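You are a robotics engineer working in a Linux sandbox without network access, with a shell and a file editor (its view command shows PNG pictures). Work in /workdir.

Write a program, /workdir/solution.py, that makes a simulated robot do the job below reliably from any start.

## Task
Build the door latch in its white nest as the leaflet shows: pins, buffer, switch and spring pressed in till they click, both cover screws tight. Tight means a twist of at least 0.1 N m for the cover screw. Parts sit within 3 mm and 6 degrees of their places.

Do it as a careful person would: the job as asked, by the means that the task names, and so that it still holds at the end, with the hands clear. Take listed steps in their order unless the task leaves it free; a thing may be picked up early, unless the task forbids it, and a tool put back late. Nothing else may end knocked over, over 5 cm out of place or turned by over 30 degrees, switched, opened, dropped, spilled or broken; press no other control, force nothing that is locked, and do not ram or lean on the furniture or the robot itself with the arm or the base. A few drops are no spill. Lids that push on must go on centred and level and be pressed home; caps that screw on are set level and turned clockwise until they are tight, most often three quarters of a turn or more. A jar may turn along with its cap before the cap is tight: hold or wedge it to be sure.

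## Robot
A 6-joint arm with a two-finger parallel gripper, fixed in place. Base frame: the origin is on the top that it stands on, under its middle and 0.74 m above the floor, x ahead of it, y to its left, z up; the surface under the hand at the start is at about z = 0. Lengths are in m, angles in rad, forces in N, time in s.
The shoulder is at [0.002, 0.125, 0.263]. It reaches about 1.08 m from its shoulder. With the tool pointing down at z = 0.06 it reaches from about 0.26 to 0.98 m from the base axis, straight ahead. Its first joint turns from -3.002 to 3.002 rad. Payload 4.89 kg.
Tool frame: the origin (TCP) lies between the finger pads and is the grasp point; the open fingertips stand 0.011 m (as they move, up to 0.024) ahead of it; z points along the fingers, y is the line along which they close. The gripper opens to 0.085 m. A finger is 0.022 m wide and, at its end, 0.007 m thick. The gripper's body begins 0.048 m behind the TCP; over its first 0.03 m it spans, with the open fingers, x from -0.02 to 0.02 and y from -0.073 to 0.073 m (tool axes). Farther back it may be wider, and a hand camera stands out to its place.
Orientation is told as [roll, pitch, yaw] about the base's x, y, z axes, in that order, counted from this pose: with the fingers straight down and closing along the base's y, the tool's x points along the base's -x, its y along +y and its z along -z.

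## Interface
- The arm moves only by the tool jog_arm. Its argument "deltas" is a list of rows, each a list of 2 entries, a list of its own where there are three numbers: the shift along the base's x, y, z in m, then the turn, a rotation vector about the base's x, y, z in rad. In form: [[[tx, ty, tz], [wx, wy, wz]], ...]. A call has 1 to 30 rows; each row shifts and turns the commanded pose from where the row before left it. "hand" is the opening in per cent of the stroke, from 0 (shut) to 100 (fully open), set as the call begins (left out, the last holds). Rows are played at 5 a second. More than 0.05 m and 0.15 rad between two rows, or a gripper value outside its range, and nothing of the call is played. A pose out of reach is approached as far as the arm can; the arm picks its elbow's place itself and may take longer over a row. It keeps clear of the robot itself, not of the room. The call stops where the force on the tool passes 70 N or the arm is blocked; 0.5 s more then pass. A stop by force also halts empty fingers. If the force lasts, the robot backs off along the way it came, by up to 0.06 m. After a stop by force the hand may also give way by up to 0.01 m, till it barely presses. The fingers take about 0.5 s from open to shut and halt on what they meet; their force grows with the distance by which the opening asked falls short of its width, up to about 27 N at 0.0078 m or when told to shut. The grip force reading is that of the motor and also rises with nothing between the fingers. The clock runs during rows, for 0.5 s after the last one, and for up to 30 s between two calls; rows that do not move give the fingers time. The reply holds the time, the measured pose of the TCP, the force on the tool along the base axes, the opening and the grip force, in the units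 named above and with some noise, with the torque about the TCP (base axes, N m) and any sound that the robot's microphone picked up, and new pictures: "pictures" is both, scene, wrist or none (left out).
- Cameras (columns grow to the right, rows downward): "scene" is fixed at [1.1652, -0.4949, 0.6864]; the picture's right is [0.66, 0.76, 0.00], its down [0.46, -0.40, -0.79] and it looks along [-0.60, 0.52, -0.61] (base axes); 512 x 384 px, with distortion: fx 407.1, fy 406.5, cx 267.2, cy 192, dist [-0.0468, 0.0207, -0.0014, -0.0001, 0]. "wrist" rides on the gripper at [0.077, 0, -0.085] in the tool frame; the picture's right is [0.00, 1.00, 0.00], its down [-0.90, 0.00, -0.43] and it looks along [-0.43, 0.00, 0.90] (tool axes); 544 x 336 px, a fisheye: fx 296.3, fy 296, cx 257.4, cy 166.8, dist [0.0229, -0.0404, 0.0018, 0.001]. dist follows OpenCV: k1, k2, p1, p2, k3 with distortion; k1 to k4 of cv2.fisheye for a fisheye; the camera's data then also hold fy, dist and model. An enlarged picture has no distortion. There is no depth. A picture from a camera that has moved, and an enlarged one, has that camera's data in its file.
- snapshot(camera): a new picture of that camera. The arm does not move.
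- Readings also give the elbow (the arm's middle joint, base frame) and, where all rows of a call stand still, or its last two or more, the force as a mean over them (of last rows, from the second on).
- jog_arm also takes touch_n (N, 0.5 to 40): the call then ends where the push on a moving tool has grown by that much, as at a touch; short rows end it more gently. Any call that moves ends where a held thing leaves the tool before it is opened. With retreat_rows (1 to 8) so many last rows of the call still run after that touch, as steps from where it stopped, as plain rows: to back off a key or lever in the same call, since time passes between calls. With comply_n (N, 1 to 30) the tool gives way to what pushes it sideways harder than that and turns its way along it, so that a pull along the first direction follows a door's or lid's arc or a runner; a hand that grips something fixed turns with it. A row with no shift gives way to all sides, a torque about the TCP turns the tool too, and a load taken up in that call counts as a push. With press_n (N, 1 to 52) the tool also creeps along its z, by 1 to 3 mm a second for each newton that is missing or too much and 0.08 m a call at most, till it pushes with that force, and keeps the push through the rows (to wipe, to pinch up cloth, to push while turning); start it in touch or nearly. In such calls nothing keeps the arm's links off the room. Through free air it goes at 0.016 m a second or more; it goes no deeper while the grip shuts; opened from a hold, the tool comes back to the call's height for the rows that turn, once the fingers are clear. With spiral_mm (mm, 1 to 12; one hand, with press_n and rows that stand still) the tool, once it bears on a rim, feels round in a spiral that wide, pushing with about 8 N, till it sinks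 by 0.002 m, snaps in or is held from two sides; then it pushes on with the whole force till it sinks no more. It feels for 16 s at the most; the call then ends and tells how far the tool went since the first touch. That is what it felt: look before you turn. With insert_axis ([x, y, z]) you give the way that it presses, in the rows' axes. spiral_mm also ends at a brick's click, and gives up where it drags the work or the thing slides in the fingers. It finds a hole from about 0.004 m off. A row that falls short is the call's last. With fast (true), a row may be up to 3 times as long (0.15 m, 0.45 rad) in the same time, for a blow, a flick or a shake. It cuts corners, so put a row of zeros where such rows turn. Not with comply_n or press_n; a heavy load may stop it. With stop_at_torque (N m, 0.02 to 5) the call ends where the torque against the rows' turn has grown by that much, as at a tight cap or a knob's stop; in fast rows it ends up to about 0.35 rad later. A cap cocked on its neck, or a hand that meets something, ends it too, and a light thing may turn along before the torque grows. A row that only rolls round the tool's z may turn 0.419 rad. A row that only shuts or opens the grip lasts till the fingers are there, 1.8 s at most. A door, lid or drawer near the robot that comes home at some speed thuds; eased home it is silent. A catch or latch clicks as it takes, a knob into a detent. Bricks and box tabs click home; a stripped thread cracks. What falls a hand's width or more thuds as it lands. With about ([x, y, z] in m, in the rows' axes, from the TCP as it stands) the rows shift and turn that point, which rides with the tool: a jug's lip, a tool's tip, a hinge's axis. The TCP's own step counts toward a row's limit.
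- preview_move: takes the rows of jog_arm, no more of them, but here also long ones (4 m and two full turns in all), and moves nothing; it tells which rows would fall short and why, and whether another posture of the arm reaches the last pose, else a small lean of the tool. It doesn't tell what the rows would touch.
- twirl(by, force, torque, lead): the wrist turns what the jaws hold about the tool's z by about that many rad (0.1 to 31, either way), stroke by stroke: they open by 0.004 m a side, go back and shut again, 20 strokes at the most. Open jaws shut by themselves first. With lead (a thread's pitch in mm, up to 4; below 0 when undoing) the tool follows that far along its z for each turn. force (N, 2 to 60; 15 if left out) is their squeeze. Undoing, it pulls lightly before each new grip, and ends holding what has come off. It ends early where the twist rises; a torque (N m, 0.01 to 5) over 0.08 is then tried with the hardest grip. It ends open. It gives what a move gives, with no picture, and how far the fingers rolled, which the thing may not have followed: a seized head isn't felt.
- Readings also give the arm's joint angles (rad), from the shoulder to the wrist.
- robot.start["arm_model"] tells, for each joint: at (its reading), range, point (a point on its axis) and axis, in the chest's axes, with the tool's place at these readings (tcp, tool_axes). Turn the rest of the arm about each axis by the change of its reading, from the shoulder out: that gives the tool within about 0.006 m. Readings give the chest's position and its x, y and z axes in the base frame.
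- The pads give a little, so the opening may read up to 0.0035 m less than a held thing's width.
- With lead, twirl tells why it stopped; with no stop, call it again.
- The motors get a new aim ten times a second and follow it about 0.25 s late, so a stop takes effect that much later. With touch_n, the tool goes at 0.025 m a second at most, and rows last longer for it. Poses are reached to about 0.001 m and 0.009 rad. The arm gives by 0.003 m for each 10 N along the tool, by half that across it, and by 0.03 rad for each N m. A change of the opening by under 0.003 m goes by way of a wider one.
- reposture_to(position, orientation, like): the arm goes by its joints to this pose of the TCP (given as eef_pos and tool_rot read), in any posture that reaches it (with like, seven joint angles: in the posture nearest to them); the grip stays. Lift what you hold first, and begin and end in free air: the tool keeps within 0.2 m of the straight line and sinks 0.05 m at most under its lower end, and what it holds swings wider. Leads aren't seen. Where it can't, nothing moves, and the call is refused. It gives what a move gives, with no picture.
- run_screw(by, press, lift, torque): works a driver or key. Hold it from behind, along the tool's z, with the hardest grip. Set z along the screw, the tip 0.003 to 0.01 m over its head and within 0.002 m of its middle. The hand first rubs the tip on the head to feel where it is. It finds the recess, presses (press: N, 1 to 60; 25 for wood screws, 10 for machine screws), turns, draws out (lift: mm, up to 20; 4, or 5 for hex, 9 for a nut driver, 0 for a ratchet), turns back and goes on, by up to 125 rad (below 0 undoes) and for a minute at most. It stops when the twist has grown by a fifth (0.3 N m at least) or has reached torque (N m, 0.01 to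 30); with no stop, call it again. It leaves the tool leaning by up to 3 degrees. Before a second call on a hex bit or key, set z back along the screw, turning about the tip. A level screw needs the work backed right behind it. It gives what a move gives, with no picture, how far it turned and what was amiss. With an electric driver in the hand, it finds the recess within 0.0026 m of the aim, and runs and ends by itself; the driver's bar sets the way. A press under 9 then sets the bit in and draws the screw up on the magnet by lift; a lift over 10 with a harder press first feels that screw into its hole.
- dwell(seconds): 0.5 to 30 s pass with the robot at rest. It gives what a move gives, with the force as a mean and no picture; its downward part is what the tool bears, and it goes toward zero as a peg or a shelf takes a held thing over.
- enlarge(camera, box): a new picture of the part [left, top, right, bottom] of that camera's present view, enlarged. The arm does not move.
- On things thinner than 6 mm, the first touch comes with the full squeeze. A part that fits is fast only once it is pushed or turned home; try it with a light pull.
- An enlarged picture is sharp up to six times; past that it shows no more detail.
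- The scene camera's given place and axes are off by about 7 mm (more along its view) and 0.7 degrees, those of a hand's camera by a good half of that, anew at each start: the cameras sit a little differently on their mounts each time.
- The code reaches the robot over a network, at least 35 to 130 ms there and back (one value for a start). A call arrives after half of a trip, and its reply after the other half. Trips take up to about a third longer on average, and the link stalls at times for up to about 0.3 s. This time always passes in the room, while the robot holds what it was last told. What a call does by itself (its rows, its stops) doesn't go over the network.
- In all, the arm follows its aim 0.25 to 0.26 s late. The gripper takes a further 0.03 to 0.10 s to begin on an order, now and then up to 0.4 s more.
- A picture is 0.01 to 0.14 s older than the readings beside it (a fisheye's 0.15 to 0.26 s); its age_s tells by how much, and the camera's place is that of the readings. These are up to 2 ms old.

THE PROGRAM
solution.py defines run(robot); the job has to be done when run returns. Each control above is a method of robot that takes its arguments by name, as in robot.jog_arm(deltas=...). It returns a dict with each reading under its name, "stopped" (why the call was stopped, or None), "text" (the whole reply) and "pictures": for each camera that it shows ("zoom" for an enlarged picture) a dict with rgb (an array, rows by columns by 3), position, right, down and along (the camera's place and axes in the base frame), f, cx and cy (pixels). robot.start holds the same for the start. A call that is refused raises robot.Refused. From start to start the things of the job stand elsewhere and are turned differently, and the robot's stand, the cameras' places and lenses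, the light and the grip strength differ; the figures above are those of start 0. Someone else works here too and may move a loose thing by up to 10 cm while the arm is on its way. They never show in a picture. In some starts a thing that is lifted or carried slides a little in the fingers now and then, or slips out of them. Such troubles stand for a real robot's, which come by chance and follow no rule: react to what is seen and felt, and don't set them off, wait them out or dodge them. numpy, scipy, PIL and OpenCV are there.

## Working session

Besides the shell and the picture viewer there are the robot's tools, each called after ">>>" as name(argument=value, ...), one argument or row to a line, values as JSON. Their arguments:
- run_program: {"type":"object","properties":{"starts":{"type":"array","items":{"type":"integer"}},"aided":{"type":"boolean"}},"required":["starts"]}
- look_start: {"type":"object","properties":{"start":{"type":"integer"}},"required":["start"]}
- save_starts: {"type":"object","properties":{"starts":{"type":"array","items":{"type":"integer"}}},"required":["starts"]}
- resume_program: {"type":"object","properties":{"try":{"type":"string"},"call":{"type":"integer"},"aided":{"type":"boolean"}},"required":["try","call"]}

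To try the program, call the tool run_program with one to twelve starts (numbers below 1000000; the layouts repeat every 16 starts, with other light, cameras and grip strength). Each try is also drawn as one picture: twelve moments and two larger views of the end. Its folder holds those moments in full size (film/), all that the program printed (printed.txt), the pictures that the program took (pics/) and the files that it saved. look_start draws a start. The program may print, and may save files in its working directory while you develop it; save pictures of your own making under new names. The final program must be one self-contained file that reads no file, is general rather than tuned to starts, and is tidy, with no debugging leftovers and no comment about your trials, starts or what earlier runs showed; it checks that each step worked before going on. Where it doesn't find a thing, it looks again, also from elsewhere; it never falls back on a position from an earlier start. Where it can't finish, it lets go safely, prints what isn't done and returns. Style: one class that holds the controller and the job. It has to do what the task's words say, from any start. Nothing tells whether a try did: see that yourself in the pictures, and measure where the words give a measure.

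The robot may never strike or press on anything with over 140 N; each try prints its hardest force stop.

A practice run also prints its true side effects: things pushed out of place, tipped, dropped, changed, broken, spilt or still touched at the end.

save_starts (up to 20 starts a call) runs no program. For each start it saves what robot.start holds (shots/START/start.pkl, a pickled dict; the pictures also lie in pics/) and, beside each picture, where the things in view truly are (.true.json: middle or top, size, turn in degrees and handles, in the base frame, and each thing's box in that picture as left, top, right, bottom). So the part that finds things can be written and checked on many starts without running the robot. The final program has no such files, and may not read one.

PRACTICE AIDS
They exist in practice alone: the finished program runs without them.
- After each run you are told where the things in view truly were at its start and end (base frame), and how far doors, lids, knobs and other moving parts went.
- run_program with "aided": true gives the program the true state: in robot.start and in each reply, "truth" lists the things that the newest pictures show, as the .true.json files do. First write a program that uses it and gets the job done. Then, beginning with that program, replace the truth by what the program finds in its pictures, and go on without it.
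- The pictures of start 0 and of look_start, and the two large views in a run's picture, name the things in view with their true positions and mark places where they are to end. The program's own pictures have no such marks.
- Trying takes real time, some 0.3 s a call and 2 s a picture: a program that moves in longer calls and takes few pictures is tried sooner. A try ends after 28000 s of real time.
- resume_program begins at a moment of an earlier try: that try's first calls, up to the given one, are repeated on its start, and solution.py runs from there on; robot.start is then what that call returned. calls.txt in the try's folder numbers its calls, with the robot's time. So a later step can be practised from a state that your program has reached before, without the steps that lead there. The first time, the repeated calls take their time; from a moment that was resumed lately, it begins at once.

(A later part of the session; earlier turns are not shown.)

```bash
cd /workdir; cat src/parts.py; cat src/dev.py
```

```text
from vision import *

# ---------------------------------------------------------------------------
# The kit.  Each part's frame is parallel to the latch's when the part is in place.
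# ---------------------------------------------------------------------------

NEST_TOP = 20
PLATE = 3.9
DOWELS = ((-52, -28), (52, -30))
PIVOTS = ((-26, -8), (28, 10))
POSTS = ((-52, 28), (52, 28))
TRAY_TOP, BUSH_TOP, BLOCK_TOP = 14, 26, 70
COVER_TOP, HEAD_TOP, THREAD, RECESS = 25.8, 30, 6, 2.4
TIP_IN_BLOCK = 6
TRAY_HOLES = ((-64, 23, 4.4), (-64, -23, 4.4), (-20, 23, 3.6), (-20, -23, 3.6), (36, -23, 3.6))
BUSHES = ((24, 23), (62, 23))
LEAFLET_UP = pose(turn=np.full(3, 2 * np.pi / 3 / np.sqrt(3)))
BUFFER_HOLE, SWITCH_HOLE, SPRING_HOLE = (0, 17), (-28, 23), (50, -14)


def kit_shapes():
    stub = [(1.9, 0), (2.7, 0.8), (2.7, 3.75)]
    plate = [(-65, -36), (-59, -42), (-14, -42), (-7, -31), (-7, -4), (0, 0), (7, -4), (7, -36), (12, -42),
             (59, -42), (65, -36), (65, 36), (59, 42), (-59, 42), (-65, 36)]
    holes = ([(*p, 4.15) for p in DOWELS] + [(*p, 3.95) for p in PIVOTS]
             + [(*p, 3.1) for p in (BUFFER_HOLE, SWITCH_HOLE, SPRING_HOLE)])
    cover = [(-61, 33), (-58, 36), (58, 36), (61, 33), (61, 19), (40, -1), (20, -1), (12, 3), (-8, 3),
             (-17, -18), (-36, -18), (-61, 19)]
    claw = [(2, 15.8), (33, 15.8), (37.8, 11.8), (37.8, 5.2), (20, 5.2), (16.7, -1), (20, -7.2), (40.3, -7.2),
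            (40.3, -14.8), (38.2, -16.8), (2, -16.8)] + ring(0, 0, 14.8, 250, 110, 11)
    pawl = [(-11.7, -4), (-11.6, -36.9), (-19.4, -36.9), (-19.4, -41), (-16.5, -44.6), (-3, -44.6), (0, -42),
            (0, -15.7)] + ring(0, 0, 10.8, -36, 160, 14)
    lever = [(-3.4, 9.3), (1.6, 9.6), (49.1, -15.4), (53.9, -20.3), (51.9, -28.2), (44, -31), (3.9, -12.9),
             (-1.1, -28.9), (-8.1, -30.8), (-12, -27.8), (-9.9, 0), (-8.1, 5.7)]
    pad = [(-11, -38), (11, -38)] + ring(7, -4, 4, 0, 90, 5) + ring(-7, -4, 4, 90, 180, 5)
    backing = [(0, -6), (12, -6), (14, -10), (14, -38), (18, -43), (31, -46), (62, -92), (0, -92)]
    links = [(0, -39), (13, -39), (14, -92), (0, -92)]

    def tabs(x):
        return [piece for side in (-1, 1) for piece in (
            block(*sorted((side * x, side * (x + 22))), -11.7, 11.7, 0, 3.5),
            lathe(side * (x + 12), 0, [(4.7, 3.5), (4.7, 6.5)]))]

    return {
        "nest": solid(block(-78, 78, -55, 55, 0, 17.8), block(-75, 75, -52, 52, 0, NEST_TOP, seen=False), *tabs(78),
                      *[lathe(*p, [(3.95, NEST_TOP), (3.95, 26.7), (2, 29.6)]) for p in DOWELS], spacing=1.5),
        "tray": solid(block(-84, 84, -44, 44, 0, TRAY_TOP, TRAY_HOLES), *tabs(84),
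                      *[lathe(*p, [(4.5, TRAY_TOP), (4.5, BUSH_TOP)], 3.2) for p in BUSHES], spacing=1.5),
        "tool": solid(block(-52.5, 52.5, -35, 35, 0, BLOCK_TOP), block(-21, 21, -21, 21, 100, 226),
                      block(-16, 16, -32, 32, BLOCK_TOP, 114, seen=False), spacing=4),
        "block": solid(block(-52.5, 52.5, -35, 35, 0, BLOCK_TOP, [(0, 0, 5.3)]), spacing=2),
        "driver": solid(lathe(0, 0, [(0.5, 0), (2.7, 4), (2.7, 13), (3.4, 13.5), (3.4, 45)]),
                        block(-21.3, 21.3, -13, 13, 124.3, 189.5), block(-20.5, 20.5, -20.5, 20.5, 110, 220, seen=False),
                        block(-4.5, 4.5, -31.5, 31.5, 98, 106, seen=False), spacing=1.5),
        "finger": solid(block(0, 6.8, -38, 0, -11, 11), prism(backing, -8, 8), prism(links, -18, 18), spacing=3),
        "stand": solid(block(-150, 150, -300, 130, 0, 100), lathe(60, 0, [(76, 100), (60, 330)]), spacing=6),
        "leaflet": solid(prism([(-96.5, 0), (96.5, 0), (38.5, 265)], -210, 210), spacing=5),
        "frame": solid(prism(plate, 0, PLATE, holes), block(-34, 34, 38.6, 42, PLATE, 20.1),
                       *[lathe(*p, [(6.5, PLATE), (6.5, 23)], 3.25) for p in POSTS],
                       *[lathe(*p, [(4, PLATE), (4, 5), (2.8, 5.8)]) for p in ((-13, -20), (22, -25))], spacing=1.3),
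        "pin": solid(lathe(0, 0, [(2.8, 0), (3.8, 1), (3.8, 3.7), (7, 3.7), (7, 5.7), (5, 5.7), (5, 20.6),
                                  (3.55, 22.4), (3.55, 26.3), (2, 29.2)]), spacing=0.6),
        "buffer": solid(lathe(0, 0, stub + [(7.5, 3.75), (7.5, 15.75), (6, 17.75)]), spacing=0.6),
        "switch": solid(lathe(0, 0, stub), block(-10.75, 10.75, -4.75, 4.75, 3.8, 16.4),
                        block(-1.8, 3.8, -11.7, -4.75, 7.9, 13.4),
                        *[block(x - 1.4, x + 1.4, 4.75, 8.9, 8.7, 9.5) for x in (-7, 0, 7)], spacing=0.7),
        "spring": solid(lathe(0, 0, stub), block(-4.8, 4.8, -5.8, 5.8, 4.1, 15.8),
                        block(-21.4, -19.3, -5.8, 5.8, 4, 16), block(-19.3, -4.8, -4, 4, 6.3, 14.3, seen=False),
                        spacing=0.7),
        "claw": solid(prism(claw, 0, 9.85, [(0, 0, 5.35)]), lathe(0, 0, [(9, 9.85), (9, 16.1)], 5.35)),
        "pawl": solid(prism(pawl, 0, 9.85, [(0, 0, 5.45)]), lathe(-5.9, -24, [(2.5, 9.85), (2.5, 14.7), (1.2, 15.9)])),
        "lever": solid(prism(lever, 0, 5.75, [(0, 0, 5.35), (-6, -24, 3.1)]),
                       lathe(46, -23.2, [(6, 5.75), (6, 18.7), (5.3, 19.6)])),
        "cover": solid(prism(cover, 0, 2.8, [(*p, 3.6) for p in POSTS] + [(*p, 4) for p in PIVOTS]),
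                       block(-19.8, 11.8, 14.3, 19.8, 2.8, 16.6), spacing=1.3),
        "screw": solid(lathe(0, 0, [(2.2, 0), (2.9, 0.8), (2.9, 12), (5.5, 12), (5.5, 14.5), (4.2, 16)]), spacing=0.5),
    }


def grip(point, angles, width, cost=0.0, foot=None):
    """A way to hold a part: a point just under the top of the gripped faces and the headings of the closing line.

    `foot` is the height at which the same faces can be held from below."""
    return Bag(point=point, angles=np.radians(angles), width=width, cost=cost, foot=foot)


ALONG_X, ALONG_Y, ALL_ROUND = (0, 180), (90, 270), range(0, 360, 20)
GRIPS = {
    "frame": [grip((0, 40.3, 17), ALONG_Y, 3.4)] + [grip((*p, 20), ALL_ROUND, 13, 12) for p in POSTS],
    "pin": [grip((0, 0, 18), (90,), 10)],
    "buffer": [grip((0, 0, 13.5), (90,), 15, foot=6.5)],
    "switch": [grip((1, -3.5, 11.3), ALONG_Y, 16.5, 3), grip((0, 0, 12.5), ALONG_X, 21.5, foot=7)],
    "spring": [grip((0, 0, 14), ALONG_Y, 11.6, foot=7), grip((-8.3, 0, 13.5), ALONG_X, 26.2, 6, foot=7)],
    "claw": [grip((0, 0, 14.5), ALL_ROUND, 18), grip((12, -0.5, 7.5), ALONG_Y, 32.6, 2, foot=2.5)],
    "pawl": [grip((0, 0, 7.5), (-20, -12, 160, 168), 21.6, foot=2.5), grip((-5.8, -26, 7.5), ALONG_X, 11.6, 1, foot=2.5),
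             grip((-5.9, -24, 13.5), ALL_ROUND, 5, 6)],
    "lever": [grip((24, -12.1, 4), (64, 244), 17.4, foot=2), grip((46, -23.2, 16), ALL_ROUND, 12, 6)],
    "cover": [grip((-4, 17.05, 14), ALONG_Y, 5.5), grip((-4, 17.05, 14), ALONG_X, 31.6, 6)],
    "screw": [grip((0, 0, 14.5), (90,), 11), grip((0, 0, 7), (90,), 5.8, 15, foot=4)],
}
HUES = {"pawl": (0.22, 0.75), "lever": (-0.5, -0.46), "switch": (0.85, 0.03), "spring": (-0.48, 0.27),
        "tray": (0.12, 0.19), "block": (0.28, 0.34), "tool": (1.07, 0.09)}
FACES = {"frame": PLATE, "cover": 2.8, "claw": 9.85, "pawl": 9.85, "lever": 5.75}
SHANKS = {"pin": (3.8, 3.7), "buffer": (2.7, 3.75), "screw": (2.9, 12)}
SMALL = ("switch", "spring", "buffer", "pin", "screw")


def step(kind, place, entry, taken, top, straddle=0.0, clicks=False, yaw=0.0):
    """A step of the leaflet: a part and its place on the frame.

    `entry` above that place it first meets its guide, and below `taken` the guide has it.
    `top` is where the fingertips, `straddle` apart, can press on it."""
    return Bag(kind=kind, seat=flat(*place, np.radians(yaw)), entry=entry, taken=taken, top=top, straddle=straddle,
               clicks=clicks)


STEPS = [
    step("frame", (0, 0, 0), 9.6, 4.5, (0, 12, PLATE)),
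    *[step("pin", (*pivot, 0.2), 3.7, 2.4, (0, 0, 29.2), clicks=True) for pivot in PIVOTS],
    step("buffer", (*BUFFER_HOLE, 0.2), 3.7, 2.4, (0, 0, 17.75), clicks=True),
    step("switch", (*SWITCH_HOLE, 0.2), 3.7, 2.6, (0, 0, 16.4), clicks=True),
    step("spring", (*SPRING_HOLE, 0.2), 3.7, 2.4, (0, 0, 15.8), clicks=True),
    step("claw", (*PIVOTS[0], 6), 23.4, 12, (0, 0, 16.1), 13),
    step("pawl", (*PIVOTS[1], 6), 23.4, 12, (0, 0, 9.85), 13, yaw=-1),
    step("lever", (*PIVOTS[1], 16), 13.4, 3.5, (0, 0, 5.75), 13),
    step("cover", (0, 0, 23), 6.4, 2.5, (-4, 17, 16.6)),
    *[step("screw", (*post, 14 + THREAD), 5.8, 1.5, (0, 0, 16)) for post in POSTS],
]

# ---------------------------------------------------------------------------
# The hand.
# ---------------------------------------------------------------------------

FINGERS_DOWN = np.diag([-1.0, 1.0, -1.0, 1.0])
STROKE = 85.0
POLE = (-70, -200)


def tip_reach(opening):
    """How far the fingertips stand ahead of the tool's origin."""
    return np.sqrt(57.5 ** 2 - (opening / 2 - 5.5) ** 2) - 33.3


def hand_boxes(inner, outer):
    """Boxes (low, high, margin) round the hand's half at y > 0 while it opens from inner to outer."""
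    tip = tip_reach(inner)
    return [(np.array(low, float), np.array(high, float), margin) for low, high, margin in (
        ((-11, inner / 2, -30), (11, outer / 2 + 7, tip), 0),
        ((-7.5, inner / 2, -30), (7.5, outer / 2 + 14, tip - 4.5), 0),
        ((-14, inner / 2, -48), (14, outer / 2 + 40, tip - 34), 1),
        ((-20, 0, -80), (20, 73, -48), 2),
        ((-42, 0, -200), (42, 62, -78), 2),
        ((20, 0, -115), (100, 26, -68), 2))]


def hold_at(point, angle, width, pitch, depth, side=0.0, cost=0.0):
    """The tool's pose, in a thing's frame, with its fingertips `depth` past a point and `side` beside it."""
    tail = pose(turn=(0, pitch, 0)) @ FINGERS_DOWN @ pose((side, 0, depth - tip_reach(width)))
    return Bag(tool=flat(*point, angle - np.pi / 2) @ tail, width=width, cost=cost, short=0.0, spare=4.5)


def holds(kind):
    """All the ways to hold a part, the best first."""
    found = []
    for grip, pitch, depth, side in itertools.product(
            GRIPS[kind], np.radians((0, 10, -10, 20, -20, 30, -30, 45, -45, 60, -60, 70, -70)),
            (9, 7, 5, 4, 3, 2, 1.2, 0.5), (0, 4, -4, 8, -8)):
        cost = grip.cost + 8 * abs(pitch) + 4 * np.exp(-depth / 2.5) + (side / 6) ** 2
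        for angle in grip.angles:
            found.append(hold_at(grip.point, angle, grip.width, pitch, depth, side, cost))
            if grip.foot:
                found.append(hold_at((*grip.point[:2], grip.foot), angle, grip.width, pitch + np.pi, depth, side, cost + 20))
    return sorted(found, key=lambda hold: hold.cost)


def switch_holds():
    """The holds that fit between the switch's neighbours: its plunger and its back between the pads' corners."""
    plunger = GRIPS["switch"][0]
    found = [hold_at(plunger.point, angle, plunger.width, np.radians(30) * sign, 0, 11 * sign)
             for angle in plunger.angles for sign in (1, -1)]
    for hold in found:
        hold.short, hold.spare = 12, 3.2
    return found


def driver_holds():
    """The ways to hold the screwdriver from behind; best are those from which the camera sees the bit."""
    return sorted((hold_at((0, 0, 192), angle, width, pitch, 22, cost=cost + 20 * abs(pitch) + (pitch < 0))
                   for angles, width, cost in ((ALONG_Y, 42, 0), (ALONG_X, 45, 6)) for angle in np.radians(angles)
                   for pitch in np.radians((0, 4, -4, 8, -8, 12, -12, 16, -16, 22, -22))), key=lambda hold: hold.cost)
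import pickle,time,traceback,os
class Spy:
    def __init__(s,robot):
        s.r=robot; s.start=robot.start; s.Refused=robot.Refused; s.n=0; s.f=open('trace.txt','w'); s.truth=robot.start.get('truth'); s.clock=0; s.calls=[]
    def say(s,*a):
        s.f.write(f'[{s.n} {s.clock:.0f}s] '+' '.join(str(x) for x in a)+'\n'); s.f.flush()
    def __getattr__(s,name):
        def call(**k):
            r=getattr(s.r,name)(**k); s.n+=1; s.clock=r.get('clock',s.clock)
            if r.get('truth'): s.truth=r['truth']
            skip=('clock','eef_pos','tool_rot','ft_force','torque','width','grasp_force','joint angles','elbow','chest','mean force','joints allow')
            extra=[l for l in r['text'].split('\n') if l and not l.startswith(skip)] if name not in('enlarge','snapshot') else []
            s.calls.append((s.n,name,k,{a:b for a,b in r.items() if a not in('pictures','truth')}))
            if extra or r.get('stopped'): s.say('   ',name,{a:(round(b,2) if isinstance(b,float) else b) for a,b in k.items() if a not in('deltas','hand')},'|',' / '.join(extra)[:300],'F',r.get('ft_force'),'w',r.get('width'))
            return r
        return call
def fmt(m):
    return ' '.join(f'{x:.2f}' for x in m[:3,3])+' /'+' '.join(f'{x:.1f}' for x in np.degrees(rotvec(m)))+';'
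class Dev(LatchBuilder):
    def __init__(s,robot):
        s.spy=Spy(robot); s.say=s.spy.say; s.views=[]; s.t0=time.time(); s.tag=''; s.marks={}
        s.resumed=robot.start.get('clock',9)>1
        if s.resumed:
            L=pickle.load(open(RESUME[0],'rb')); s.spy.start=L['start']; s.spy.n=RESUME[1]
        LatchBuilder.__init__(s,s.spy)
        if s.resumed:
            S=L['marks'][RESUME[1]]
            for k,v in pickle.loads(S['all']).items(): setattr(s,k,v)
            s.mount=S['mount']
            for t in [*s.fixed.values(),*s.loose,*s.built]+([s.held] if s.held else []): t.shape=s.shapes[t.kind]
            s.jog([],settle=1)
    def look(s,*a,**k):
        v=LatchBuilder.look(s,*a,**k)
        s.views.append(dict(n=s.spy.n,tag=s.tag,jpg=cv2.imencode('.png',v.rgb)[1],cam=v.cam,tool=v.tool,f=v.f,c=v.c,width=s.held.width if s.held else s.width,truth=s.spy.truth,held=s.held and (s.held.kind,s.held.where.copy())))
        return v
    def state(s):
        things=[*s.fixed.values(),*s.loose,*s.built]+([s.held] if s.held else [])
        for t in things: t.shape=None
        blob=pickle.dumps({k:v for k,v in vars(s).items() if k not in('spy','say','views','t0','marks','robot','shapes','rests','reply','resumed','hand_picture')})
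        for t in things: t.shape=s.shapes[t.kind]
        return dict(all=blob,mount=s.mount,given=s.given_mount,arm=s.arm,grey=s.grey,fixed={k:t.where for k,t in s.fixed.items()},loose=[(t.kind,t.where,t.agreement,t.sure) for t in s.loose],built=[(t.kind,t.where) for t in s.built],n=s.spy.n)
    def mark(s,name):
        s.marks[s.spy.n]=s.state(); s.say('MARK',name,f'real {time.time()-s.t0:.0f} cpu {time.process_time():.0f}')
    def save(s):
        pickle.dump(dict(views=s.views,marks=s.marks,state=s.state(),start=s.robot.start,calls=s.spy.calls),open('log.pkl','wb'))
    def world(s):
        return ' '.join(f"{t.kind}:{t.agreement:.2f}{'!' if t.sure else ''}"+(f"(t{np.degrees(angle_between(t.where[:3,2],UP)):.0f})" if t.where[2,2]<0.99 else '') for t in s.loose)
    def plan(s,part,targets,*a,**k):
        t=time.time(); p=LatchBuilder.plan(s,part,targets,*a,**k); s.say('plan',part.kind,fmt(part.where),len(targets),p and (round(float(p.cost),1),fmt(p.hold.tool),p.opening),round(time.time()-t,1)); return p
    def pick(s,part,plan):
        r=LatchBuilder.pick(s,part,plan); s.say('pick',r,round(s.width,1)); return r
    def look_at_hold(s):
        w=s.held.where; r=LatchBuilder.look_at_hold(s); s.say('hold',s.held and fmt(pose(-w[:3,3])@s.held.where@inv(w)@pose(w[:3,3])),r); return r
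    def lower(s,target,*a,**k):
        r=LatchBuilder.lower(s,target,*a,**k); s.say('lower',r,s.held and fmt(inv(target)@s.tool@s.held.where),s.force,s.clicked); return r
    def press_home(s,*a):
        r=LatchBuilder.press_home(s,*a); s.say('press_home',round(r,2),s.clicked); return r
    def inspect(s,part,*a):
        w=part.where; r=LatchBuilder.inspect(s,part,*a); s.say('inspect',r,fmt(inv(w)@part.where),[(t['foot_top_z'],t['yaw'],t['tilt']) for t in s.spy.truth or [] if part.kind in t['name']]); return r
```

```bash
cd /workdir; cat src/geom.py
```

```text
import contextlib
import functools
import itertools
from types import SimpleNamespace as Bag

import cv2
import numpy as np
from scipy.ndimage import binary_erosion
from scipy.spatial import ConvexHull, cKDTree
from scipy.spatial.transform import Rotation

# ---------------------------------------------------------------------------
# Poses.  Lengths are in mm throughout; a pose is a 4 x 4 matrix.
# ---------------------------------------------------------------------------

UP = np.array([0.0, 0.0, 1.0])


def pose(shift=(0, 0, 0), turn=(0, 0, 0)):
    """The pose with this shift and this rotation vector."""
    m = np.eye(4)
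    m[:3, :3] = cv2.Rodrigues(np.array(turn, float))[0]
    m[:3, 3] = shift
    return m


def flat(x, y, z=0.0, yaw=0.0):
    return pose((x, y, z), (0, 0, yaw))


def inv(m):
    out = np.eye(4)
    out[:3, :3] = m[:3, :3].T
    out[:3, 3] = -m[:3, :3].T @ m[:3, 3]
    return out


def apply(m, points):
    return np.asarray(points, float) @ m[:3, :3].T + m[:3, 3]


def rotvec(m):
    return Rotation.from_matrix(m[:3, :3]).as_rotvec()


def unit(v):
    v = np.asarray(v, float)
    return v / np.maximum(np.linalg.norm(v, axis=-1, keepdims=True), 1e-9)


def wrap(angle):
    return (angle + np.pi) % (2 * np.pi) - np.pi


def heading(v):
    return np.arctan2(v[1], v[0])


def angle_between(a, b):
    return np.arccos(np.clip(unit(a) @ unit(b), -1, 1))


def shifted(m, shift):
    """The pose m, moved along the base's axes."""
    return pose(shift) @ m


def turned(m, turn, about):
    """The pose m, turned by a rotation vector (base axes) about a point."""
    return pose(about) @ pose(turn=turn) @ pose(-np.asarray(about, float)) @ m


# ---------------------------------------------------------------------------
# Shapes: solids made of prisms and turned pieces, with the edges they show.
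# ---------------------------------------------------------------------------

FACETS = 32


def ring(x, y, radius, first=0.0, last=360.0, count=FACETS):
    angles = np.radians(np.linspace(first, last, count, endpoint=last - first != 360))
    return [(x + radius * np.cos(a), y + radius * np.sin(a)) for a in angles]


def prism(outline, low, high, holes=(), seen=True):
    """An upright prism with round holes (x, y, radius); unseen ones only hide others."""
    points = np.array(outline, float)
    if cv2.contourArea(points.astype(np.float32), True) < 0:
        points = points[::-1]
    return Bag(outline=points, low=low, high=high, holes=holes, profile=None, seen=seen)


def block(x0, x1, y0, y1, low, high, holes=(), seen=True):
    return prism([(x0, y0), (x1, y0), (x1, y1), (x0, y1)], low, high, holes, seen)


def lathe(x, y, profile, bore=0.0):
    """A turned piece; its profile is a list of (radius, z) from the bottom up."""
    profile = np.array(profile, float)
    return Bag(outline=np.array(ring(x, y, profile[:, 0].max())), low=profile[0, 1], high=profile[-1, 1],
               holes=[(x, y, bore)] if bore else [], profile=profile, centre=(x, y), seen=True)


def piece_edges(piece):
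    """The edges of one piece as (from, to, normal of one face, normal of the other)."""
    edges = []

    def band(lower, upper, below, above):
        """The faces between two loops; below and above are the next faces' normals."""
        sides = unit(np.cross(np.roll(lower, -1, 0) - lower, upper - lower))
        for i, side in enumerate(sides):
            j = (i + 1) % len(lower)
            edges.append((lower[i], upper[i], sides[i - 1], side))
            edges.append((lower[i], lower[j], np.broadcast_to(below, sides.shape)[i], side))
            if above is not None:
                edges.append((upper[i], upper[j], above, side))
        return sides

    def loop(outline, z):
        return np.column_stack([outline, np.full(len(outline), z)])

    if piece.profile is None:
        band(loop(piece.outline, piece.low), loop(piece.outline, piece.high), -UP, UP)
    else:
        loops = [loop(ring(*piece.centre, radius), z) for radius, z in piece.profile]
        below = -UP
        for k in range(len(loops) - 1):
            below = band(loops[k], loops[k + 1], below, UP if k == len(loops) - 2 else None)
    for x, y, radius in piece.holes:
        outline = ring(x, y, radius)[::-1]
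        band(loop(outline, piece.low), loop(outline, piece.high), -UP, UP)
    return edges


def height_maps(pieces, cell):
    """The lowest and highest z of the solid over each cell of a grid."""
    corners = np.vstack([p.outline for p in pieces])
    origin = corners.min(0) - 2
    nx, ny = np.ceil((corners.max(0) + 2 + cell - origin) / cell).astype(int)
    xs, ys = np.meshgrid(origin[0] + cell * np.arange(nx), origin[1] + cell * np.arange(ny))
    low, high = np.full((ny, nx), 1e3, np.float32), np.full((ny, nx), -1e3, np.float32)
    for piece in pieces:
        layers = []
        if piece.profile is None:
            mask = np.zeros((ny, nx), np.uint8)
            cv2.fillPoly(mask, [np.round((piece.outline - origin) / cell * 16).astype(np.int32)], 1, shift=4)
            layers.append((cv2.erode(mask, np.ones((3, 3), np.uint8)) > 0, piece.low, piece.high))
        else:
            radii = np.hypot(xs - piece.centre[0], ys - piece.centre[1])
            for a, b in zip(piece.profile, piece.profile[1:]):
                layers += [(radii < r - cell, z, z) for r, z in np.linspace(a, b, 6)]
        for mask, bottom, top in layers:
            for x, y, radius in piece.holes:
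                mask = mask & (np.hypot(xs - x, ys - y) > radius + cell)
            low[mask] = np.minimum(low[mask], bottom)
            high[mask] = np.maximum(high[mask], top)
    return origin, low, high


def solid(*pieces, spacing=1.0):
    """Joins pieces and samples their edges about every `spacing` mm."""
    cell = max(0.25, spacing / 6)
    origin, low, high = height_maps(pieces, cell)
    shape = Bag(origin=origin, cell=cell, spacing=spacing, low=low, high=high, pieces=pieces)
    rows, corners = [], []
    for piece in pieces:
        owed = 0.5
        for a, b, n1, n2 in piece_edges(piece):
            corners.append(a)
            share = np.linalg.norm(b - a) / spacing
            count = int(owed + share)
            owed += share - count
            if piece.seen:
                rows += [np.r_[a + (b - a) * (k + 0.5) / count, unit(b - a), n1, n2] for k in range(count)]
    rows = np.array(rows)
    shape.points, shape.tangents, shape.n1, shape.n2 = (rows[:, k:k + 3] for k in (0, 3, 6, 9))
    shape.sharp = np.sum(shape.n1 * shape.n2, 1) < 0.85
    corners = np.array(corners)
    shape.hull = corners[ConvexHull(corners).vertices]
    shape.middle = (corners.min(0) + corners.max(0)) / 2
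    shape.radius = np.linalg.norm(shape.hull - shape.middle, axis=1).max()
    step = max(1.0, 1.6 * spacing)
    lattice = np.stack(np.meshgrid(*[np.arange(a - step / 2, b + step, step)
                                     for a, b in zip(corners.min(0), corners.max(0))], indexing="ij"), -1)
    filled = inside(shape, lattice)
    shape.centre = lattice[filled].mean(0)
    cloud = np.vstack([shape.points, lattice[filled & ~binary_erosion(filled)]])
    shape.cloud = cloud[np.unique(np.floor(cloud / step), axis=0, return_index=True)[1]]
    shape.round = all(p.profile is not None and p.centre == (0, 0) for p in pieces)
    if shape.round:
        shape.centre[:2] = 0
    return shape


def cells_of(shape, points):
    cells = np.round((points[..., :2] - shape.origin) / shape.cell).astype(int)
    return np.clip(cells[..., 1], 0, shape.low.shape[0] - 1), np.clip(cells[..., 0], 0, shape.low.shape[1] - 1)


def top_of(shape, points):
    return shape.high[cells_of(shape, points)]


def inside(shape, points):
    cells = cells_of(shape, points)
    return (points[..., 2] > shape.low[cells] + 0.1) & (points[..., 2] < shape.high[cells] - 0.1)


RAY_STEPS = np.r_[0.4:3:0.4, 3:16:0.8, 16:70:1.5]


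def hidden(shape, points, eye):
    """Which points the shape hides from the eye (all in the shape's frame)."""
    rays = unit(eye - points)
    return inside(shape, points[:, None] + rays[:, None] * RAY_STEPS[:, None]).any(1)


def visible_edges(shape, where, eye, others=()):
    """The edge samples that an eye sees of a shape: points, tangents (shape's frame), on the outline."""
    local_eye = apply(inv(where), eye)
    rays = local_eye - shape.points
    front1, front2 = np.sum(shape.n1 * rays, 1) > 0, np.sum(shape.n2 * rays, 1) > 0
    outline = front1 != front2
    chosen = np.flatnonzero(outline | (front1 & front2 & shape.sharp))
    chosen = chosen[~hidden(shape, shape.points[chosen], local_eye)]
    for other, other_where in others:
        back = inv(other_where)
        chosen = chosen[~hidden(other, apply(back @ where, shape.points[chosen]), apply(back, eye))]
    return shape.points[chosen], shape.tangents[chosen], outline[chosen]


def resting_poses(shape):
    """The poses in which a shape can lie on the plane z = 0, the most upright first."""
    planes = ConvexHull(shape.hull).equations
    feet = shape.centre - (planes[:, :3] @ shape.centre + planes[:, 3])[:, None] * planes[:, :3]
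    downs = []
    for down in sorted(planes[(feet @ planes[:, :3].T + planes[:, 3]).max(1) < 0.01, :3], key=lambda n: n[2]):
        down = np.array([-np.hypot(*down[:2]), 0, down[2]]) if shape.round else down
        if all(angle_between(down, other) > 0.12 for other in downs):
            downs.append(down)
    poses = [pose(turn=unit(np.cross(down, -UP) + (0, -1e-6, 0)) * angle_between(down, -UP)) for down in downs]
    return [shifted(p, (0, 0, -apply(p, shape.hull)[:, 2].min())) for p in poses]


def box_gap(points, low, high):
    """The distance from a box to the nearest of the points."""
    outside = np.maximum(np.maximum(low - points[:, :3], points[:, :3] - high), 0)
    return np.min(np.sqrt(np.einsum("ij,ij->i", outside, outside)) - points[:, 3], initial=99.0)


def line_gap(points, a, b):
    """The distance from the line between a and b to the nearest of the points."""
    rays = points[:, :3] - a
    rays -= np.clip(rays @ (b - a) / max((b - a) @ (b - a), 1e-9), 0, 1)[:, None] * (b - a)
    return np.min(np.linalg.norm(rays, axis=1) - points[:, 3], initial=999.0)
```

```bash
cd /workdir; cat src/vision.py; cat tmp/dv.py; cat tmp/st.py
```

```text
from geom import *

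# ---------------------------------------------------------------------------
# Pictures: projection, colours and the fit of a shape to a picture's edges.
# ---------------------------------------------------------------------------


def make_view(picture):
    """A picture with its camera; `img` is the square root of its light, which evens out contrast."""
    u, _, vt = np.linalg.svd(np.array([picture["right"], picture["down"], picture["along"]], float).T)
    cam = pose(np.array(picture["position"], float) * 1000)
    cam[:3, :3] = u @ vt
    rgb = np.ascontiguousarray(picture["rgb"], np.uint8)
    img = cv2.GaussianBlur(np.sqrt(rgb.astype(np.float32) + 8) * 16, (0, 0), 0.9)
    return Bag(rgb=rgb, img=img, cam=cam, f=np.array([picture["f"], picture.get("fy", picture["f"])]),
               c=np.array([picture["cx"], picture["cy"]]), model=picture.get("model"),
               dist=picture.get("dist"), tool=None, screens=[], free=np.ones(rgb.shape[:2], np.float32))


def project(view, points):
    local = apply(inv(view.cam), points)
    xy = local[..., :2] / np.maximum(local[..., 2:], 1.0)
    r = np.linalg.norm(xy, axis=-1, keepdims=True) + 1e-9
    if view.model == "fisheye":
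        t = np.arctan(r)
        xy = xy / r * t * (1 + sum(k * t ** (2 * i + 2) for i, k in enumerate(view.dist)))
    elif view.model == "radial":
        r = np.minimum(r, 1.2)
        xy = xy * (1 + view.dist[0] * r ** 2 + view.dist[1] * r ** 4)
    return xy * view.f + view.c


def on_plane(view, pixels, z):
    """Where the rays through these pixels of an enlarged picture meet the height z."""
    xy = (np.asarray(pixels, float) - view.c) / view.f
    rays = np.concatenate([xy, np.ones_like(xy[..., :1])], -1) @ view.cam[:3, :3].T
    return view.cam[:3, 3] + rays * (z - view.cam[2, 3]) / np.minimum(rays[..., 2:], -1e-3)


def pixels_per_mm(view, point):
    return view.f[0] / max(apply(inv(view.cam), point)[2], 1.0)


def in_picture(view, uv, margin=3):
    h, w = view.rgb.shape[:2]
    return (uv[..., 0] > margin) & (uv[..., 1] > margin) & (uv[..., 0] < w - 1 - margin) & (uv[..., 1] < h - 1 - margin)


def sample(image, uv):
    uv = uv.astype(np.float32)
    return cv2.remap(image, uv[..., 0], uv[..., 1], cv2.INTER_LINEAR, borderMode=cv2.BORDER_REPLICATE)


def plan_grid(origin, half_x, half_y, step):
    """Points in the x-y plane of the pose `origin`, as a picture's rows and columns."""
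    xs, ys = np.meshgrid(np.arange(-half_x, half_x + 1e-6, step), np.arange(-half_y, half_y + 1e-6, step))
    return apply(origin, np.dstack([xs, ys, np.zeros_like(xs)]))


def table_colour(views):
    return np.median(np.vstack([view.rgb[::4, ::4].reshape(-1, 3) for view in views]), 0)


def tones(view, grey):
    """Each pixel against the table, in logarithms: brightness, red over green and green over blue."""
    ratio = np.log((cv2.GaussianBlur(view.rgb.astype(np.float32), (0, 0), 0.8) + 4) / (grey + 4)).astype(np.float32)
    return np.dstack([ratio.mean(2), ratio[..., 0] - ratio[..., 1], ratio[..., 1] - ratio[..., 2]])


def likeness(tone, hue):
    """How near each pixel is to a hue, from 0 to 1; without a hue, to the warm white of nest and paper."""
    if hue is None:
        return np.interp(tone[..., 1] + tone[..., 2], (0, 0.06, 0.17, 0.25), (0, 1, 1, 0)) * np.interp(
            tone[..., 0], (-0.3, 0.25), (0, 1))
    return np.clip(1.5 - 2.2 * np.linalg.norm(tone[..., 1:] - hue, axis=2) / np.linalg.norm(hue), 0, 1)


def locate(maps, inner, outer, centre, span, step, yaws):
    """The pose on the table at which (view, measure) maps are high at the inner points and low at the outer."""
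    marks = np.vstack([inner, outer])
    weights = np.r_[np.full(len(inner), 1 / len(inner)), np.full(len(outer), -1 / len(outer))]
    reach, pad = int(span / step), int(np.linalg.norm(marks[:, :2], axis=1).max() / step) + 1
    layers = {}
    for z in set(marks[:, 2]):
        grid = plan_grid(flat(centre[0], centre[1], z), (reach + pad) * step, (reach + pad) * step, step)
        total, count = 0, 0
        for view, measure in maps:
            uv = project(view, grid)
            seen = in_picture(view, uv)
            total, count = total + sample(measure.astype(np.float32), uv) * seen, count + seen
        layers[z] = total / (count + 0.7)
    best, size = (-np.inf, None), 2 * reach + 1
    for yaw in yaws:
        cells = np.round(apply(flat(0, 0, 0, yaw), marks)[:, :2] / step).astype(int) + pad
        score = sum(w * layers[z][i:i + size, j:j + size] for (j, i), z, w in zip(cells, marks[:, 2], weights))
        i, j = np.unravel_index(score.argmax(), score.shape)
        if score[i, j] > best[0]:
            best = (score[i, j], flat(centre[0] + (j - reach) * step, centre[1] + (i - reach) * step, 0, yaw))
    return best


def patch(half_x, half_y, z):
    """Points all over a level rectangle."""
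    return np.array([(x, y, z) for x in np.linspace(-half_x, half_x, 7) for y in np.linspace(-half_y, half_y, 5)])


def rim(half_x, half_y, z):
    """Points round a level rectangle."""
    points = patch(half_x, half_y, z)
    return points[(np.abs(points[:, :2]) > (0.99 * half_x, 0.99 * half_y)).any(1)]


def find_edges(view, uv, normals, reach):
    """The offset along each normal of the likeliest edge within reach (pixels), and its strength."""
    steps = np.arange(-int(reach) - 2, int(reach) + 3)
    line = uv[:, None] + normals[:, None] * steps[:, None]
    aside = normals[:, None, ::-1] * (2, -2)
    profile = (sample(view.img, line) + sample(view.img, line + aside) + sample(view.img, line - aside)) / 3
    slope = np.linalg.norm(profile[:, 2:] - profile[:, :-2], axis=2) / 2
    peaks = (slope[:, 1:-1] >= slope[:, :-2]) & (slope[:, 1:-1] > slope[:, 2:])
    merit = peaks * np.sqrt(slope[:, 1:-1]) * np.exp(-0.5 * (steps[2:-2] / (0.6 * reach)) ** 2)
    rows, best = np.arange(len(uv)), merit.argmax(1) + 1
    a, b, c = slope[rows, best - 1], slope[rows, best], slope[rows, best + 1]
    offset = steps[best + 1] + np.clip(0.5 * (a - c) / np.minimum(a - 2 * b + c, -1e-6), -0.5, 0.5)
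    along = np.linalg.norm(sample(view.img, (uv + normals * offset[:, None])[:, None] + aside / 2)
                           - sample(view.img, (uv + normals * offset[:, None])[:, None] - aside / 2), axis=2)[:, 0] / 2
    return offset, np.maximum(b - along, 0) * (merit.max(1) > 0)


def edge_terms(view, shape, where, reach, others=()):
    """For each visible edge sample: its place, its misfit in mm, the misfit's gradient and its weight."""
    points, tangents, outline = visible_edges(shape, where, view.cam[:3, 3], [*others, *view.screens])
    points = apply(where, points)
    uv = project(view, points)
    run = project(view, points + 0.3 * tangents @ where[:3, :3].T) - uv
    scale = pixels_per_mm(view, apply(where, shape.middle))
    keep = in_picture(view, uv) & (np.linalg.norm(run, axis=1) > 0.05 * scale)
    if keep.sum() < 8:
        return None
    points, uv, normals, outline = points[keep], uv[keep], unit(run[keep])[:, ::-1] * (-1, 1), outline[keep]
    reach_px = max(2.5, reach * scale)
    offset, strength = find_edges(view, uv, normals, reach_px)
    gradient = np.stack([np.sum((project(view, points + step) - uv) * normals, 1) for step in np.eye(3) * 0.1], 1) * 10
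    clear = np.clip((strength - 0.7) / 3, 0, 1)
    weight = clear * np.where(outline, 1, 0.5) / (1 + (offset / (0.4 * reach_px)) ** 2) ** 2
    noise = max(0.8, 0.15 * scale) / scale
    agrees = np.clip((strength - 0.5) / 1.5, 0, 1) * (np.abs(offset) < max(1.3, 0.4 * scale))
    return Bag(points=points, misfit=offset / scale, gradient=gradient / scale, agrees=agrees, outline=outline,
               weight=weight / noise ** 2 * min(1, 60 / len(weight)))


def motion_terms(terms, axes):
    """How the misfits change with a small shift and turn in the frame `axes`."""
    rotation = axes[:3, :3]
    return np.hstack([terms.gradient @ rotation, np.cross(terms.points - axes[:3, 3], terms.gradient) @ rotation])


def nudge(where, axes, step):
    return axes @ pose(step[:3], step[3:]) @ inv(axes) @ where


def fit(shape, where, views, slack, reaches=(2, 1.5, 1, 0.7, 0.5, 0.5), axes=None, others=(), anchor=None):
    """Moves a shape onto the pictures' edges; gives its pose, the share of its edges that agree and their weight.

    `slack` tells how far it may shift along and turn about the `axes` (the base's if none) from `anchor`."""
    anchor = where if anchor is None else anchor
    frame = np.eye(4) if axes is None else axes.copy()
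    stiffness = 1 / np.square(slack)
    found = []
    for reach in reaches:
        frame[:3, 3] = apply(where, shape.middle)
        away = np.r_[frame[:3, 3] - apply(anchor, shape.middle), rotvec(where @ inv(anchor))]
        normal, rhs = np.diag(stiffness), -stiffness * (away.reshape(2, 3) @ frame[:3, :3]).ravel()
        found = [t for t in (edge_terms(view, shape, where, reach, others) for view in views) if t]
        for terms in found:
            jacobian = motion_terms(terms, frame)
            normal += jacobian.T @ (jacobian * terms.weight[:, None])
            rhs += jacobian.T @ (terms.weight * terms.misfit)
        where = nudge(where, frame, np.linalg.solve(normal, rhs))
    if not found:
        return Bag(where=where, agreement=0.0, evidence=-99.0)
    lengths = np.concatenate([np.where(t.outline, 1, 0.4) for t in found]) * shape.spacing
    agreement = float(np.concatenate([t.agrees for t in found]) @ lengths / lengths.sum())
    return Bag(where=where, agreement=agreement, evidence=(agreement - 0.45) * lengths.sum() / len(found))


def fit_with_camera(shape, where, views, mount, given, slack):
    """Fits a shape and the hand camera's mount together; gives both and the share of edges that agree."""
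    anchor = where
    stiffness = 1 / np.square(np.r_[slack, 6, 6, 6, 0.012, 0.012, 0.012])
    for reach in (15, 12, 10, 8, 6, 4, 3, 2, 1.5, 1.5, 1, 1):
        frame, off = pose(apply(where, shape.middle)), inv(given) @ mount
        away = np.r_[frame[:3, 3] - apply(anchor, shape.middle), rotvec(where @ inv(anchor)), off[:3, 3], rotvec(off)]
        normal, rhs, agrees = np.diag(stiffness), -stiffness * away, [0.0]
        for view in views:
            view.cam = view.tool @ mount
            terms = edge_terms(view, shape, where, reach)
            if terms:
                jacobian = np.hstack([motion_terms(terms, frame), -motion_terms(terms, view.cam)])
                normal += jacobian.T @ (jacobian * terms.weight[:, None])
                rhs += jacobian.T @ (terms.weight * terms.misfit)
                agrees += list(terms.agrees)
        step = np.linalg.solve(normal, rhs)
        where, mount = nudge(where, frame, step[:6]), mount @ pose(step[6:9], step[9:])
    return Bag(where=where, mount=mount, agreement=float(np.mean(agrees)))


def edge_field(view, grid):
    """How clear an edge is at each point of a grid, times the cosine and sine of twice its direction."""
    uv = project(view, grid)
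    scale = pixels_per_mm(view, grid.mean((0, 1))) * np.linalg.norm(grid[0, 1] - grid[0, 0])
    plan = sample(cv2.GaussianBlur(view.img, (0, 0), 0.4 * scale), uv)
    gx, gy = cv2.Sobel(plan, cv2.CV_32F, 1, 0) / 8, cv2.Sobel(plan, cv2.CV_32F, 0, 1) / 8
    xx, yy, xy = (gx * gx).sum(2), (gy * gy).sum(2), (gx * gy).sum(2)
    strength = np.sqrt(xx + yy)
    ridge = np.clip(2.5 * (strength / (cv2.GaussianBlur(strength, (0, 0), 2.5) + 0.5) - 0.8), 0, 1)
    clear = np.clip((strength - 0.8) / 4, 0, 1) * ridge * in_picture(view, uv) * sample(view.free, uv) / (xx + yy + 1e-6)
    return cv2.GaussianBlur(np.dstack([clear * (xx - yy), clear * 2 * xy]).astype(np.float32), (0, 0), 0.8)


def match(shape, poses, views, centre, span, step, level=None):
    """Slides a shape in each of its poses over the table, up to `span` from the centre.

    Gives the best place of each pose with its score, best first.  With a level, only the edges at that
    height count, which look the same from everywhere."""
    poses = [shifted(p, (np.asarray(centre) - apply(p, shape.middle)) * (1, 1, 0)) for p in poses]
    height = apply(poses[0], shape.middle)[2] if level is None else level
    reach, size = int(span / step), int(shape.radius * (1.5 if level is None else 1.05) / step) + 2
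    grid = plan_grid(flat(centre[0], centre[1], height), (reach + size) * step, (reach + size) * step, step)
    fields = [edge_field(view, grid) for view in views]
    found = []
    for where in poses:
        score = np.zeros((2 * reach + 1, 2 * reach + 1), np.float32)
        for view, field in zip(views, fields):
            eye = view.cam[:3, 3]
            if level is None:
                points, tangents, outline = visible_edges(shape, where, eye)
            else:
                chosen = shape.sharp & (np.abs(apply(where, shape.points)[:, 2] - level) < 0.5)
                points, tangents, outline = shape.points[chosen], shape.tangents[chosen], chosen[chosen]
            ends = apply(where, np.array([points, points + 0.3 * tangents]))
            ends = (eye + (ends - eye) * (height - eye[2]) / (ends[..., 2:] - eye[2]))[..., :2]
            run = ends[1] - ends[0]
            weight = np.where(outline, 1, 0.5) * np.linalg.norm(run, axis=1)
            twice = 2 * np.arctan2(run[:, 1], run[:, 0])
            cells = np.clip(np.round((ends[0] - centre[:2]) / step).astype(int) + size, 0, 2 * size)
            template = np.zeros((2 * size + 1, 2 * size + 1, 2), np.float32)
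            np.add.at(template, (cells[:, 1], cells[:, 0]),
                      -np.column_stack([np.cos(twice), np.sin(twice)]) * (weight / weight.sum())[:, None])
            score += cv2.matchTemplate(field, template, cv2.TM_CCORR) / len(views)
        i, j = np.unravel_index(score.argmax(), score.shape)
        found.append((float(score[i, j]), shifted(where, ((j - reach) * step, (i - reach) * step, 0))))
    return sorted(found, key=lambda item: -item[0])


def spun(rest, count):
    """A resting pose turned to `count` headings."""
    return [flat(0, 0, 0, yaw) @ rest for yaw in np.arange(count) * 2 * np.pi / count]


def silhouette(view, shape, where, margin):
    """The pixels that a shape covers, and those within `margin` mm of it."""
    mask = np.zeros(view.rgb.shape[:2], np.uint8)
    for piece in shape.pieces:
        low, high = (apply(where, np.column_stack([piece.outline, np.full(len(piece.outline), z)]))
                     for z in (piece.low, piece.high))
        depth = apply(inv(view.cam), np.vstack([low, high]))[:, 2]
        if depth.max() > 30:
            low, high = (np.clip(project(view, p), -20000, 20000).round().astype(np.int32) for p in (low, high))
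            for face in [low, high, *np.stack([low, np.roll(low, 1, 0), np.roll(high, 1, 0), high], 1)]:
                cv2.fillPoly(mask, [face], 1)
    scale = view.f[0] / np.linalg.norm(apply(where, shape.middle) - view.cam[:3, 3])
    return cv2.distanceTransform(1 - mask, cv2.DIST_L2, 3) <= margin * scale


def drawn_edges(view, shape, where, margin):
    """The pixels within `margin` mm of the edges that a shape shows."""
    mask = np.ones(view.rgb.shape[:2], np.uint8)
    uv = project(view, apply(where, visible_edges(shape, where, view.cam[:3, 3])[0]))
    columns, rows = uv[in_picture(view, uv, 0)].round().astype(int).T
    mask[rows, columns] = 0
    return cv2.distanceTransform(mask, cv2.DIST_L2, 3) <= margin * pixels_per_mm(view, apply(where, shape.middle))


def busy_spots(view):
    """The places with much fine detail in the free part of a picture, as (strength, pixel); shadows have little."""
    scale = pixels_per_mm(view, on_plane(view, np.array(view.rgb.shape[1::-1]) / 2, 0))
    light = np.log(view.rgb.astype(np.float32).mean(2) + 20)
    fine, coarse = (cv2.GaussianBlur(light * view.free, (0, 0), mm * scale)
                    / (cv2.GaussianBlur(view.free, (0, 0), mm * scale) + 1e-6) for mm in (0.7, 1.8))
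    detail = fine - coarse
    strength = np.sqrt(cv2.GaussianBlur(detail ** 2 * view.free, (0, 0), 3.5 * scale))
    peaks = strength == cv2.dilate(strength, np.ones((int(14 * scale) | 1,) * 2, np.uint8))
    return [(strength[i, j], np.array([j, i])) for i, j in np.argwhere(peaks & (strength > 0.025))]
import sys, pickle, json
sys.path.insert(0,'/workdir/src'); sys.path.insert(0,'/workdir/tmp')
from parts import *
from tile import tile
np.set_printoptions(precision=2,suppress=True,linewidth=200)
def fat(v):
    v.img=cv2.GaussianBlur(np.sqrt(v.rgb.astype(np.float32)+8)*16,(0,0),0.9); v.free=np.ones(v.rgb.shape[:2],np.float32); return v
def overlay(v,items,scale=1,im=None,r=10):
    if im is None: im=cv2.resize(v.rgb,None,fx=scale,fy=scale,interpolation=cv2.INTER_CUBIC).copy()
    for shape,where in items:
        pts,tan,o=visible_edges(shape,where,v.cam[:3,3])
        for q,oo in zip(project(v,apply(where,pts)),o):
            q=((q+0.5)*scale-0.5)
            if abs(q).max()<5000: cv2.circle(im,(int(q[0]*16),int(q[1]*16)),r,(255,0,255) if oo else (255,255,0),-1,cv2.LINE_AA,4)
    return im
def ortho(v,where,z,x0,x1,y0,y1,k=8,grid=5):
    xs,ys=np.meshgrid(np.arange(x0,x1,1/k),np.arange(y1,y0,-1/k))
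    uv=project(v,apply(where,np.dstack([xs,ys,np.full_like(xs,z)]))).astype(np.float32)
    im=cv2.remap(v.rgb,uv[...,0],uv[...,1],cv2.INTER_CUBIC).copy()
    if grid:
        g=im.copy()
        for x in range(int(np.ceil(x0/grid))*grid,int(x1),grid):
            cv2.line(g,(int((x-x0)*k),0),(int((x-x0)*k),im.shape[0]),(0,255,255) if x%(2*grid)==0 else (0,160,160),1)
        for y in range(int(np.ceil(y0/grid))*grid,int(y1),grid):
            cv2.line(g,(0,int((y1-y)*k)),(im.shape[1],int((y1-y)*k)),(0,255,255) if y%(2*grid)==0 else (0,160,160),1)
        im=cv2.addWeighted(im,0.7,g,0.3,0)
        G=2*grid
        for x in range(int(np.ceil(x0/G))*G,int(x1),G): cv2.putText(im,str(x),(int((x-x0)*k)+2,12),0,0.4,(255,255,0))
        for y in range(int(np.ceil(y0/G))*G,int(y1),G): cv2.putText(im,str(y),(2,int((y1-y)*k)-2),0,0.4,(255,255,0))
    return im
def truth(s):
    T={}
    for t in json.load(open(f'/workdir/shots/{s}/pics/000_scene.true.json'))['things']:
        n=t['name']; n=n+'2' if n in T else n
        T[n]=t
    return T
def log(s,run='008'):
    return pickle.load(open(f'/workdir/runs/{run}_start{s}/log.pkl','rb'))
def survey(s):
    L=log(s); N,M=pickle.load(open('/workdir/tmp/cal1.pkl','rb'))[s]
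    V=[fat(v) for v in L['survey']+[L['first']]]
    for v in V: v.cam=v.tool@M
    return L,N,M,V
def mosaic(V,N,z,x0,x1,y0,y1,k):
    xs,ys=np.meshgrid(np.arange(x0,x1,1/k),np.arange(y1,y0,-1/k)); G=apply(N,np.dstack([xs,ys,np.full_like(xs,z)]))
    best=np.full(xs.shape,1e9); out=np.zeros(xs.shape+(3,),np.uint8)
    for v in V:
        uv=project(v,G); d=np.abs(uv-272).max(2); m=(d<best)&in_picture(v,uv); best[m]=d[m]; out[m]=sample(v.rgb,uv)[m]
    return out
def views(L):
    out=[]
    for d in L['views']:
        v=Bag(rgb=cv2.imdecode(d['jpg'],1),model=None,dist=None,screens=[],**{k:d[k] for k in d if k!='jpg'}); out.append(fat(v))
    return out
def rl(name):
    import glob
    return pickle.load(open(glob.glob(f'/workdir/runs/{name}*/log.pkl')[0],'rb'))
def fmt(m): return ' '.join(f'{x:.2f}' for x in m[:3,3])+' /'+' '.join(f'{x:.2f}' for x in np.degrees(rotvec(m)))+';'
def calls(L,a,b):
    for n,name,k,r in L['calls']:
        if a<=n<=b: print(n,name,len(k.get('deltas',[])),{x:(round(y,1) if isinstance(y,float) else y) for x,y in k.items() if x!='deltas'},r.get('eef_pos'),r.get('ft_force'),r.get('width'),r.get('grasp_force'),(r.get('stopped') or '')[:40],r.get('heard',''))
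from dv import *
import ctrl
from ctrl import *
class Fake:
    def __init__(s,start): s.start=start
def restore(name,n=None):
    L=rl(name); b=LatchBuilder(Fake(L['start']))
    S=L['state'] if n is None else L['marks'][n]
    for k,v in pickle.loads(S['all']).items(): setattr(b,k,v)
    for t in [*b.fixed.values(),*b.loose,*b.built]+([b.held] if b.held else []): t.shape=b.shapes[t.kind]
    return b,L
```

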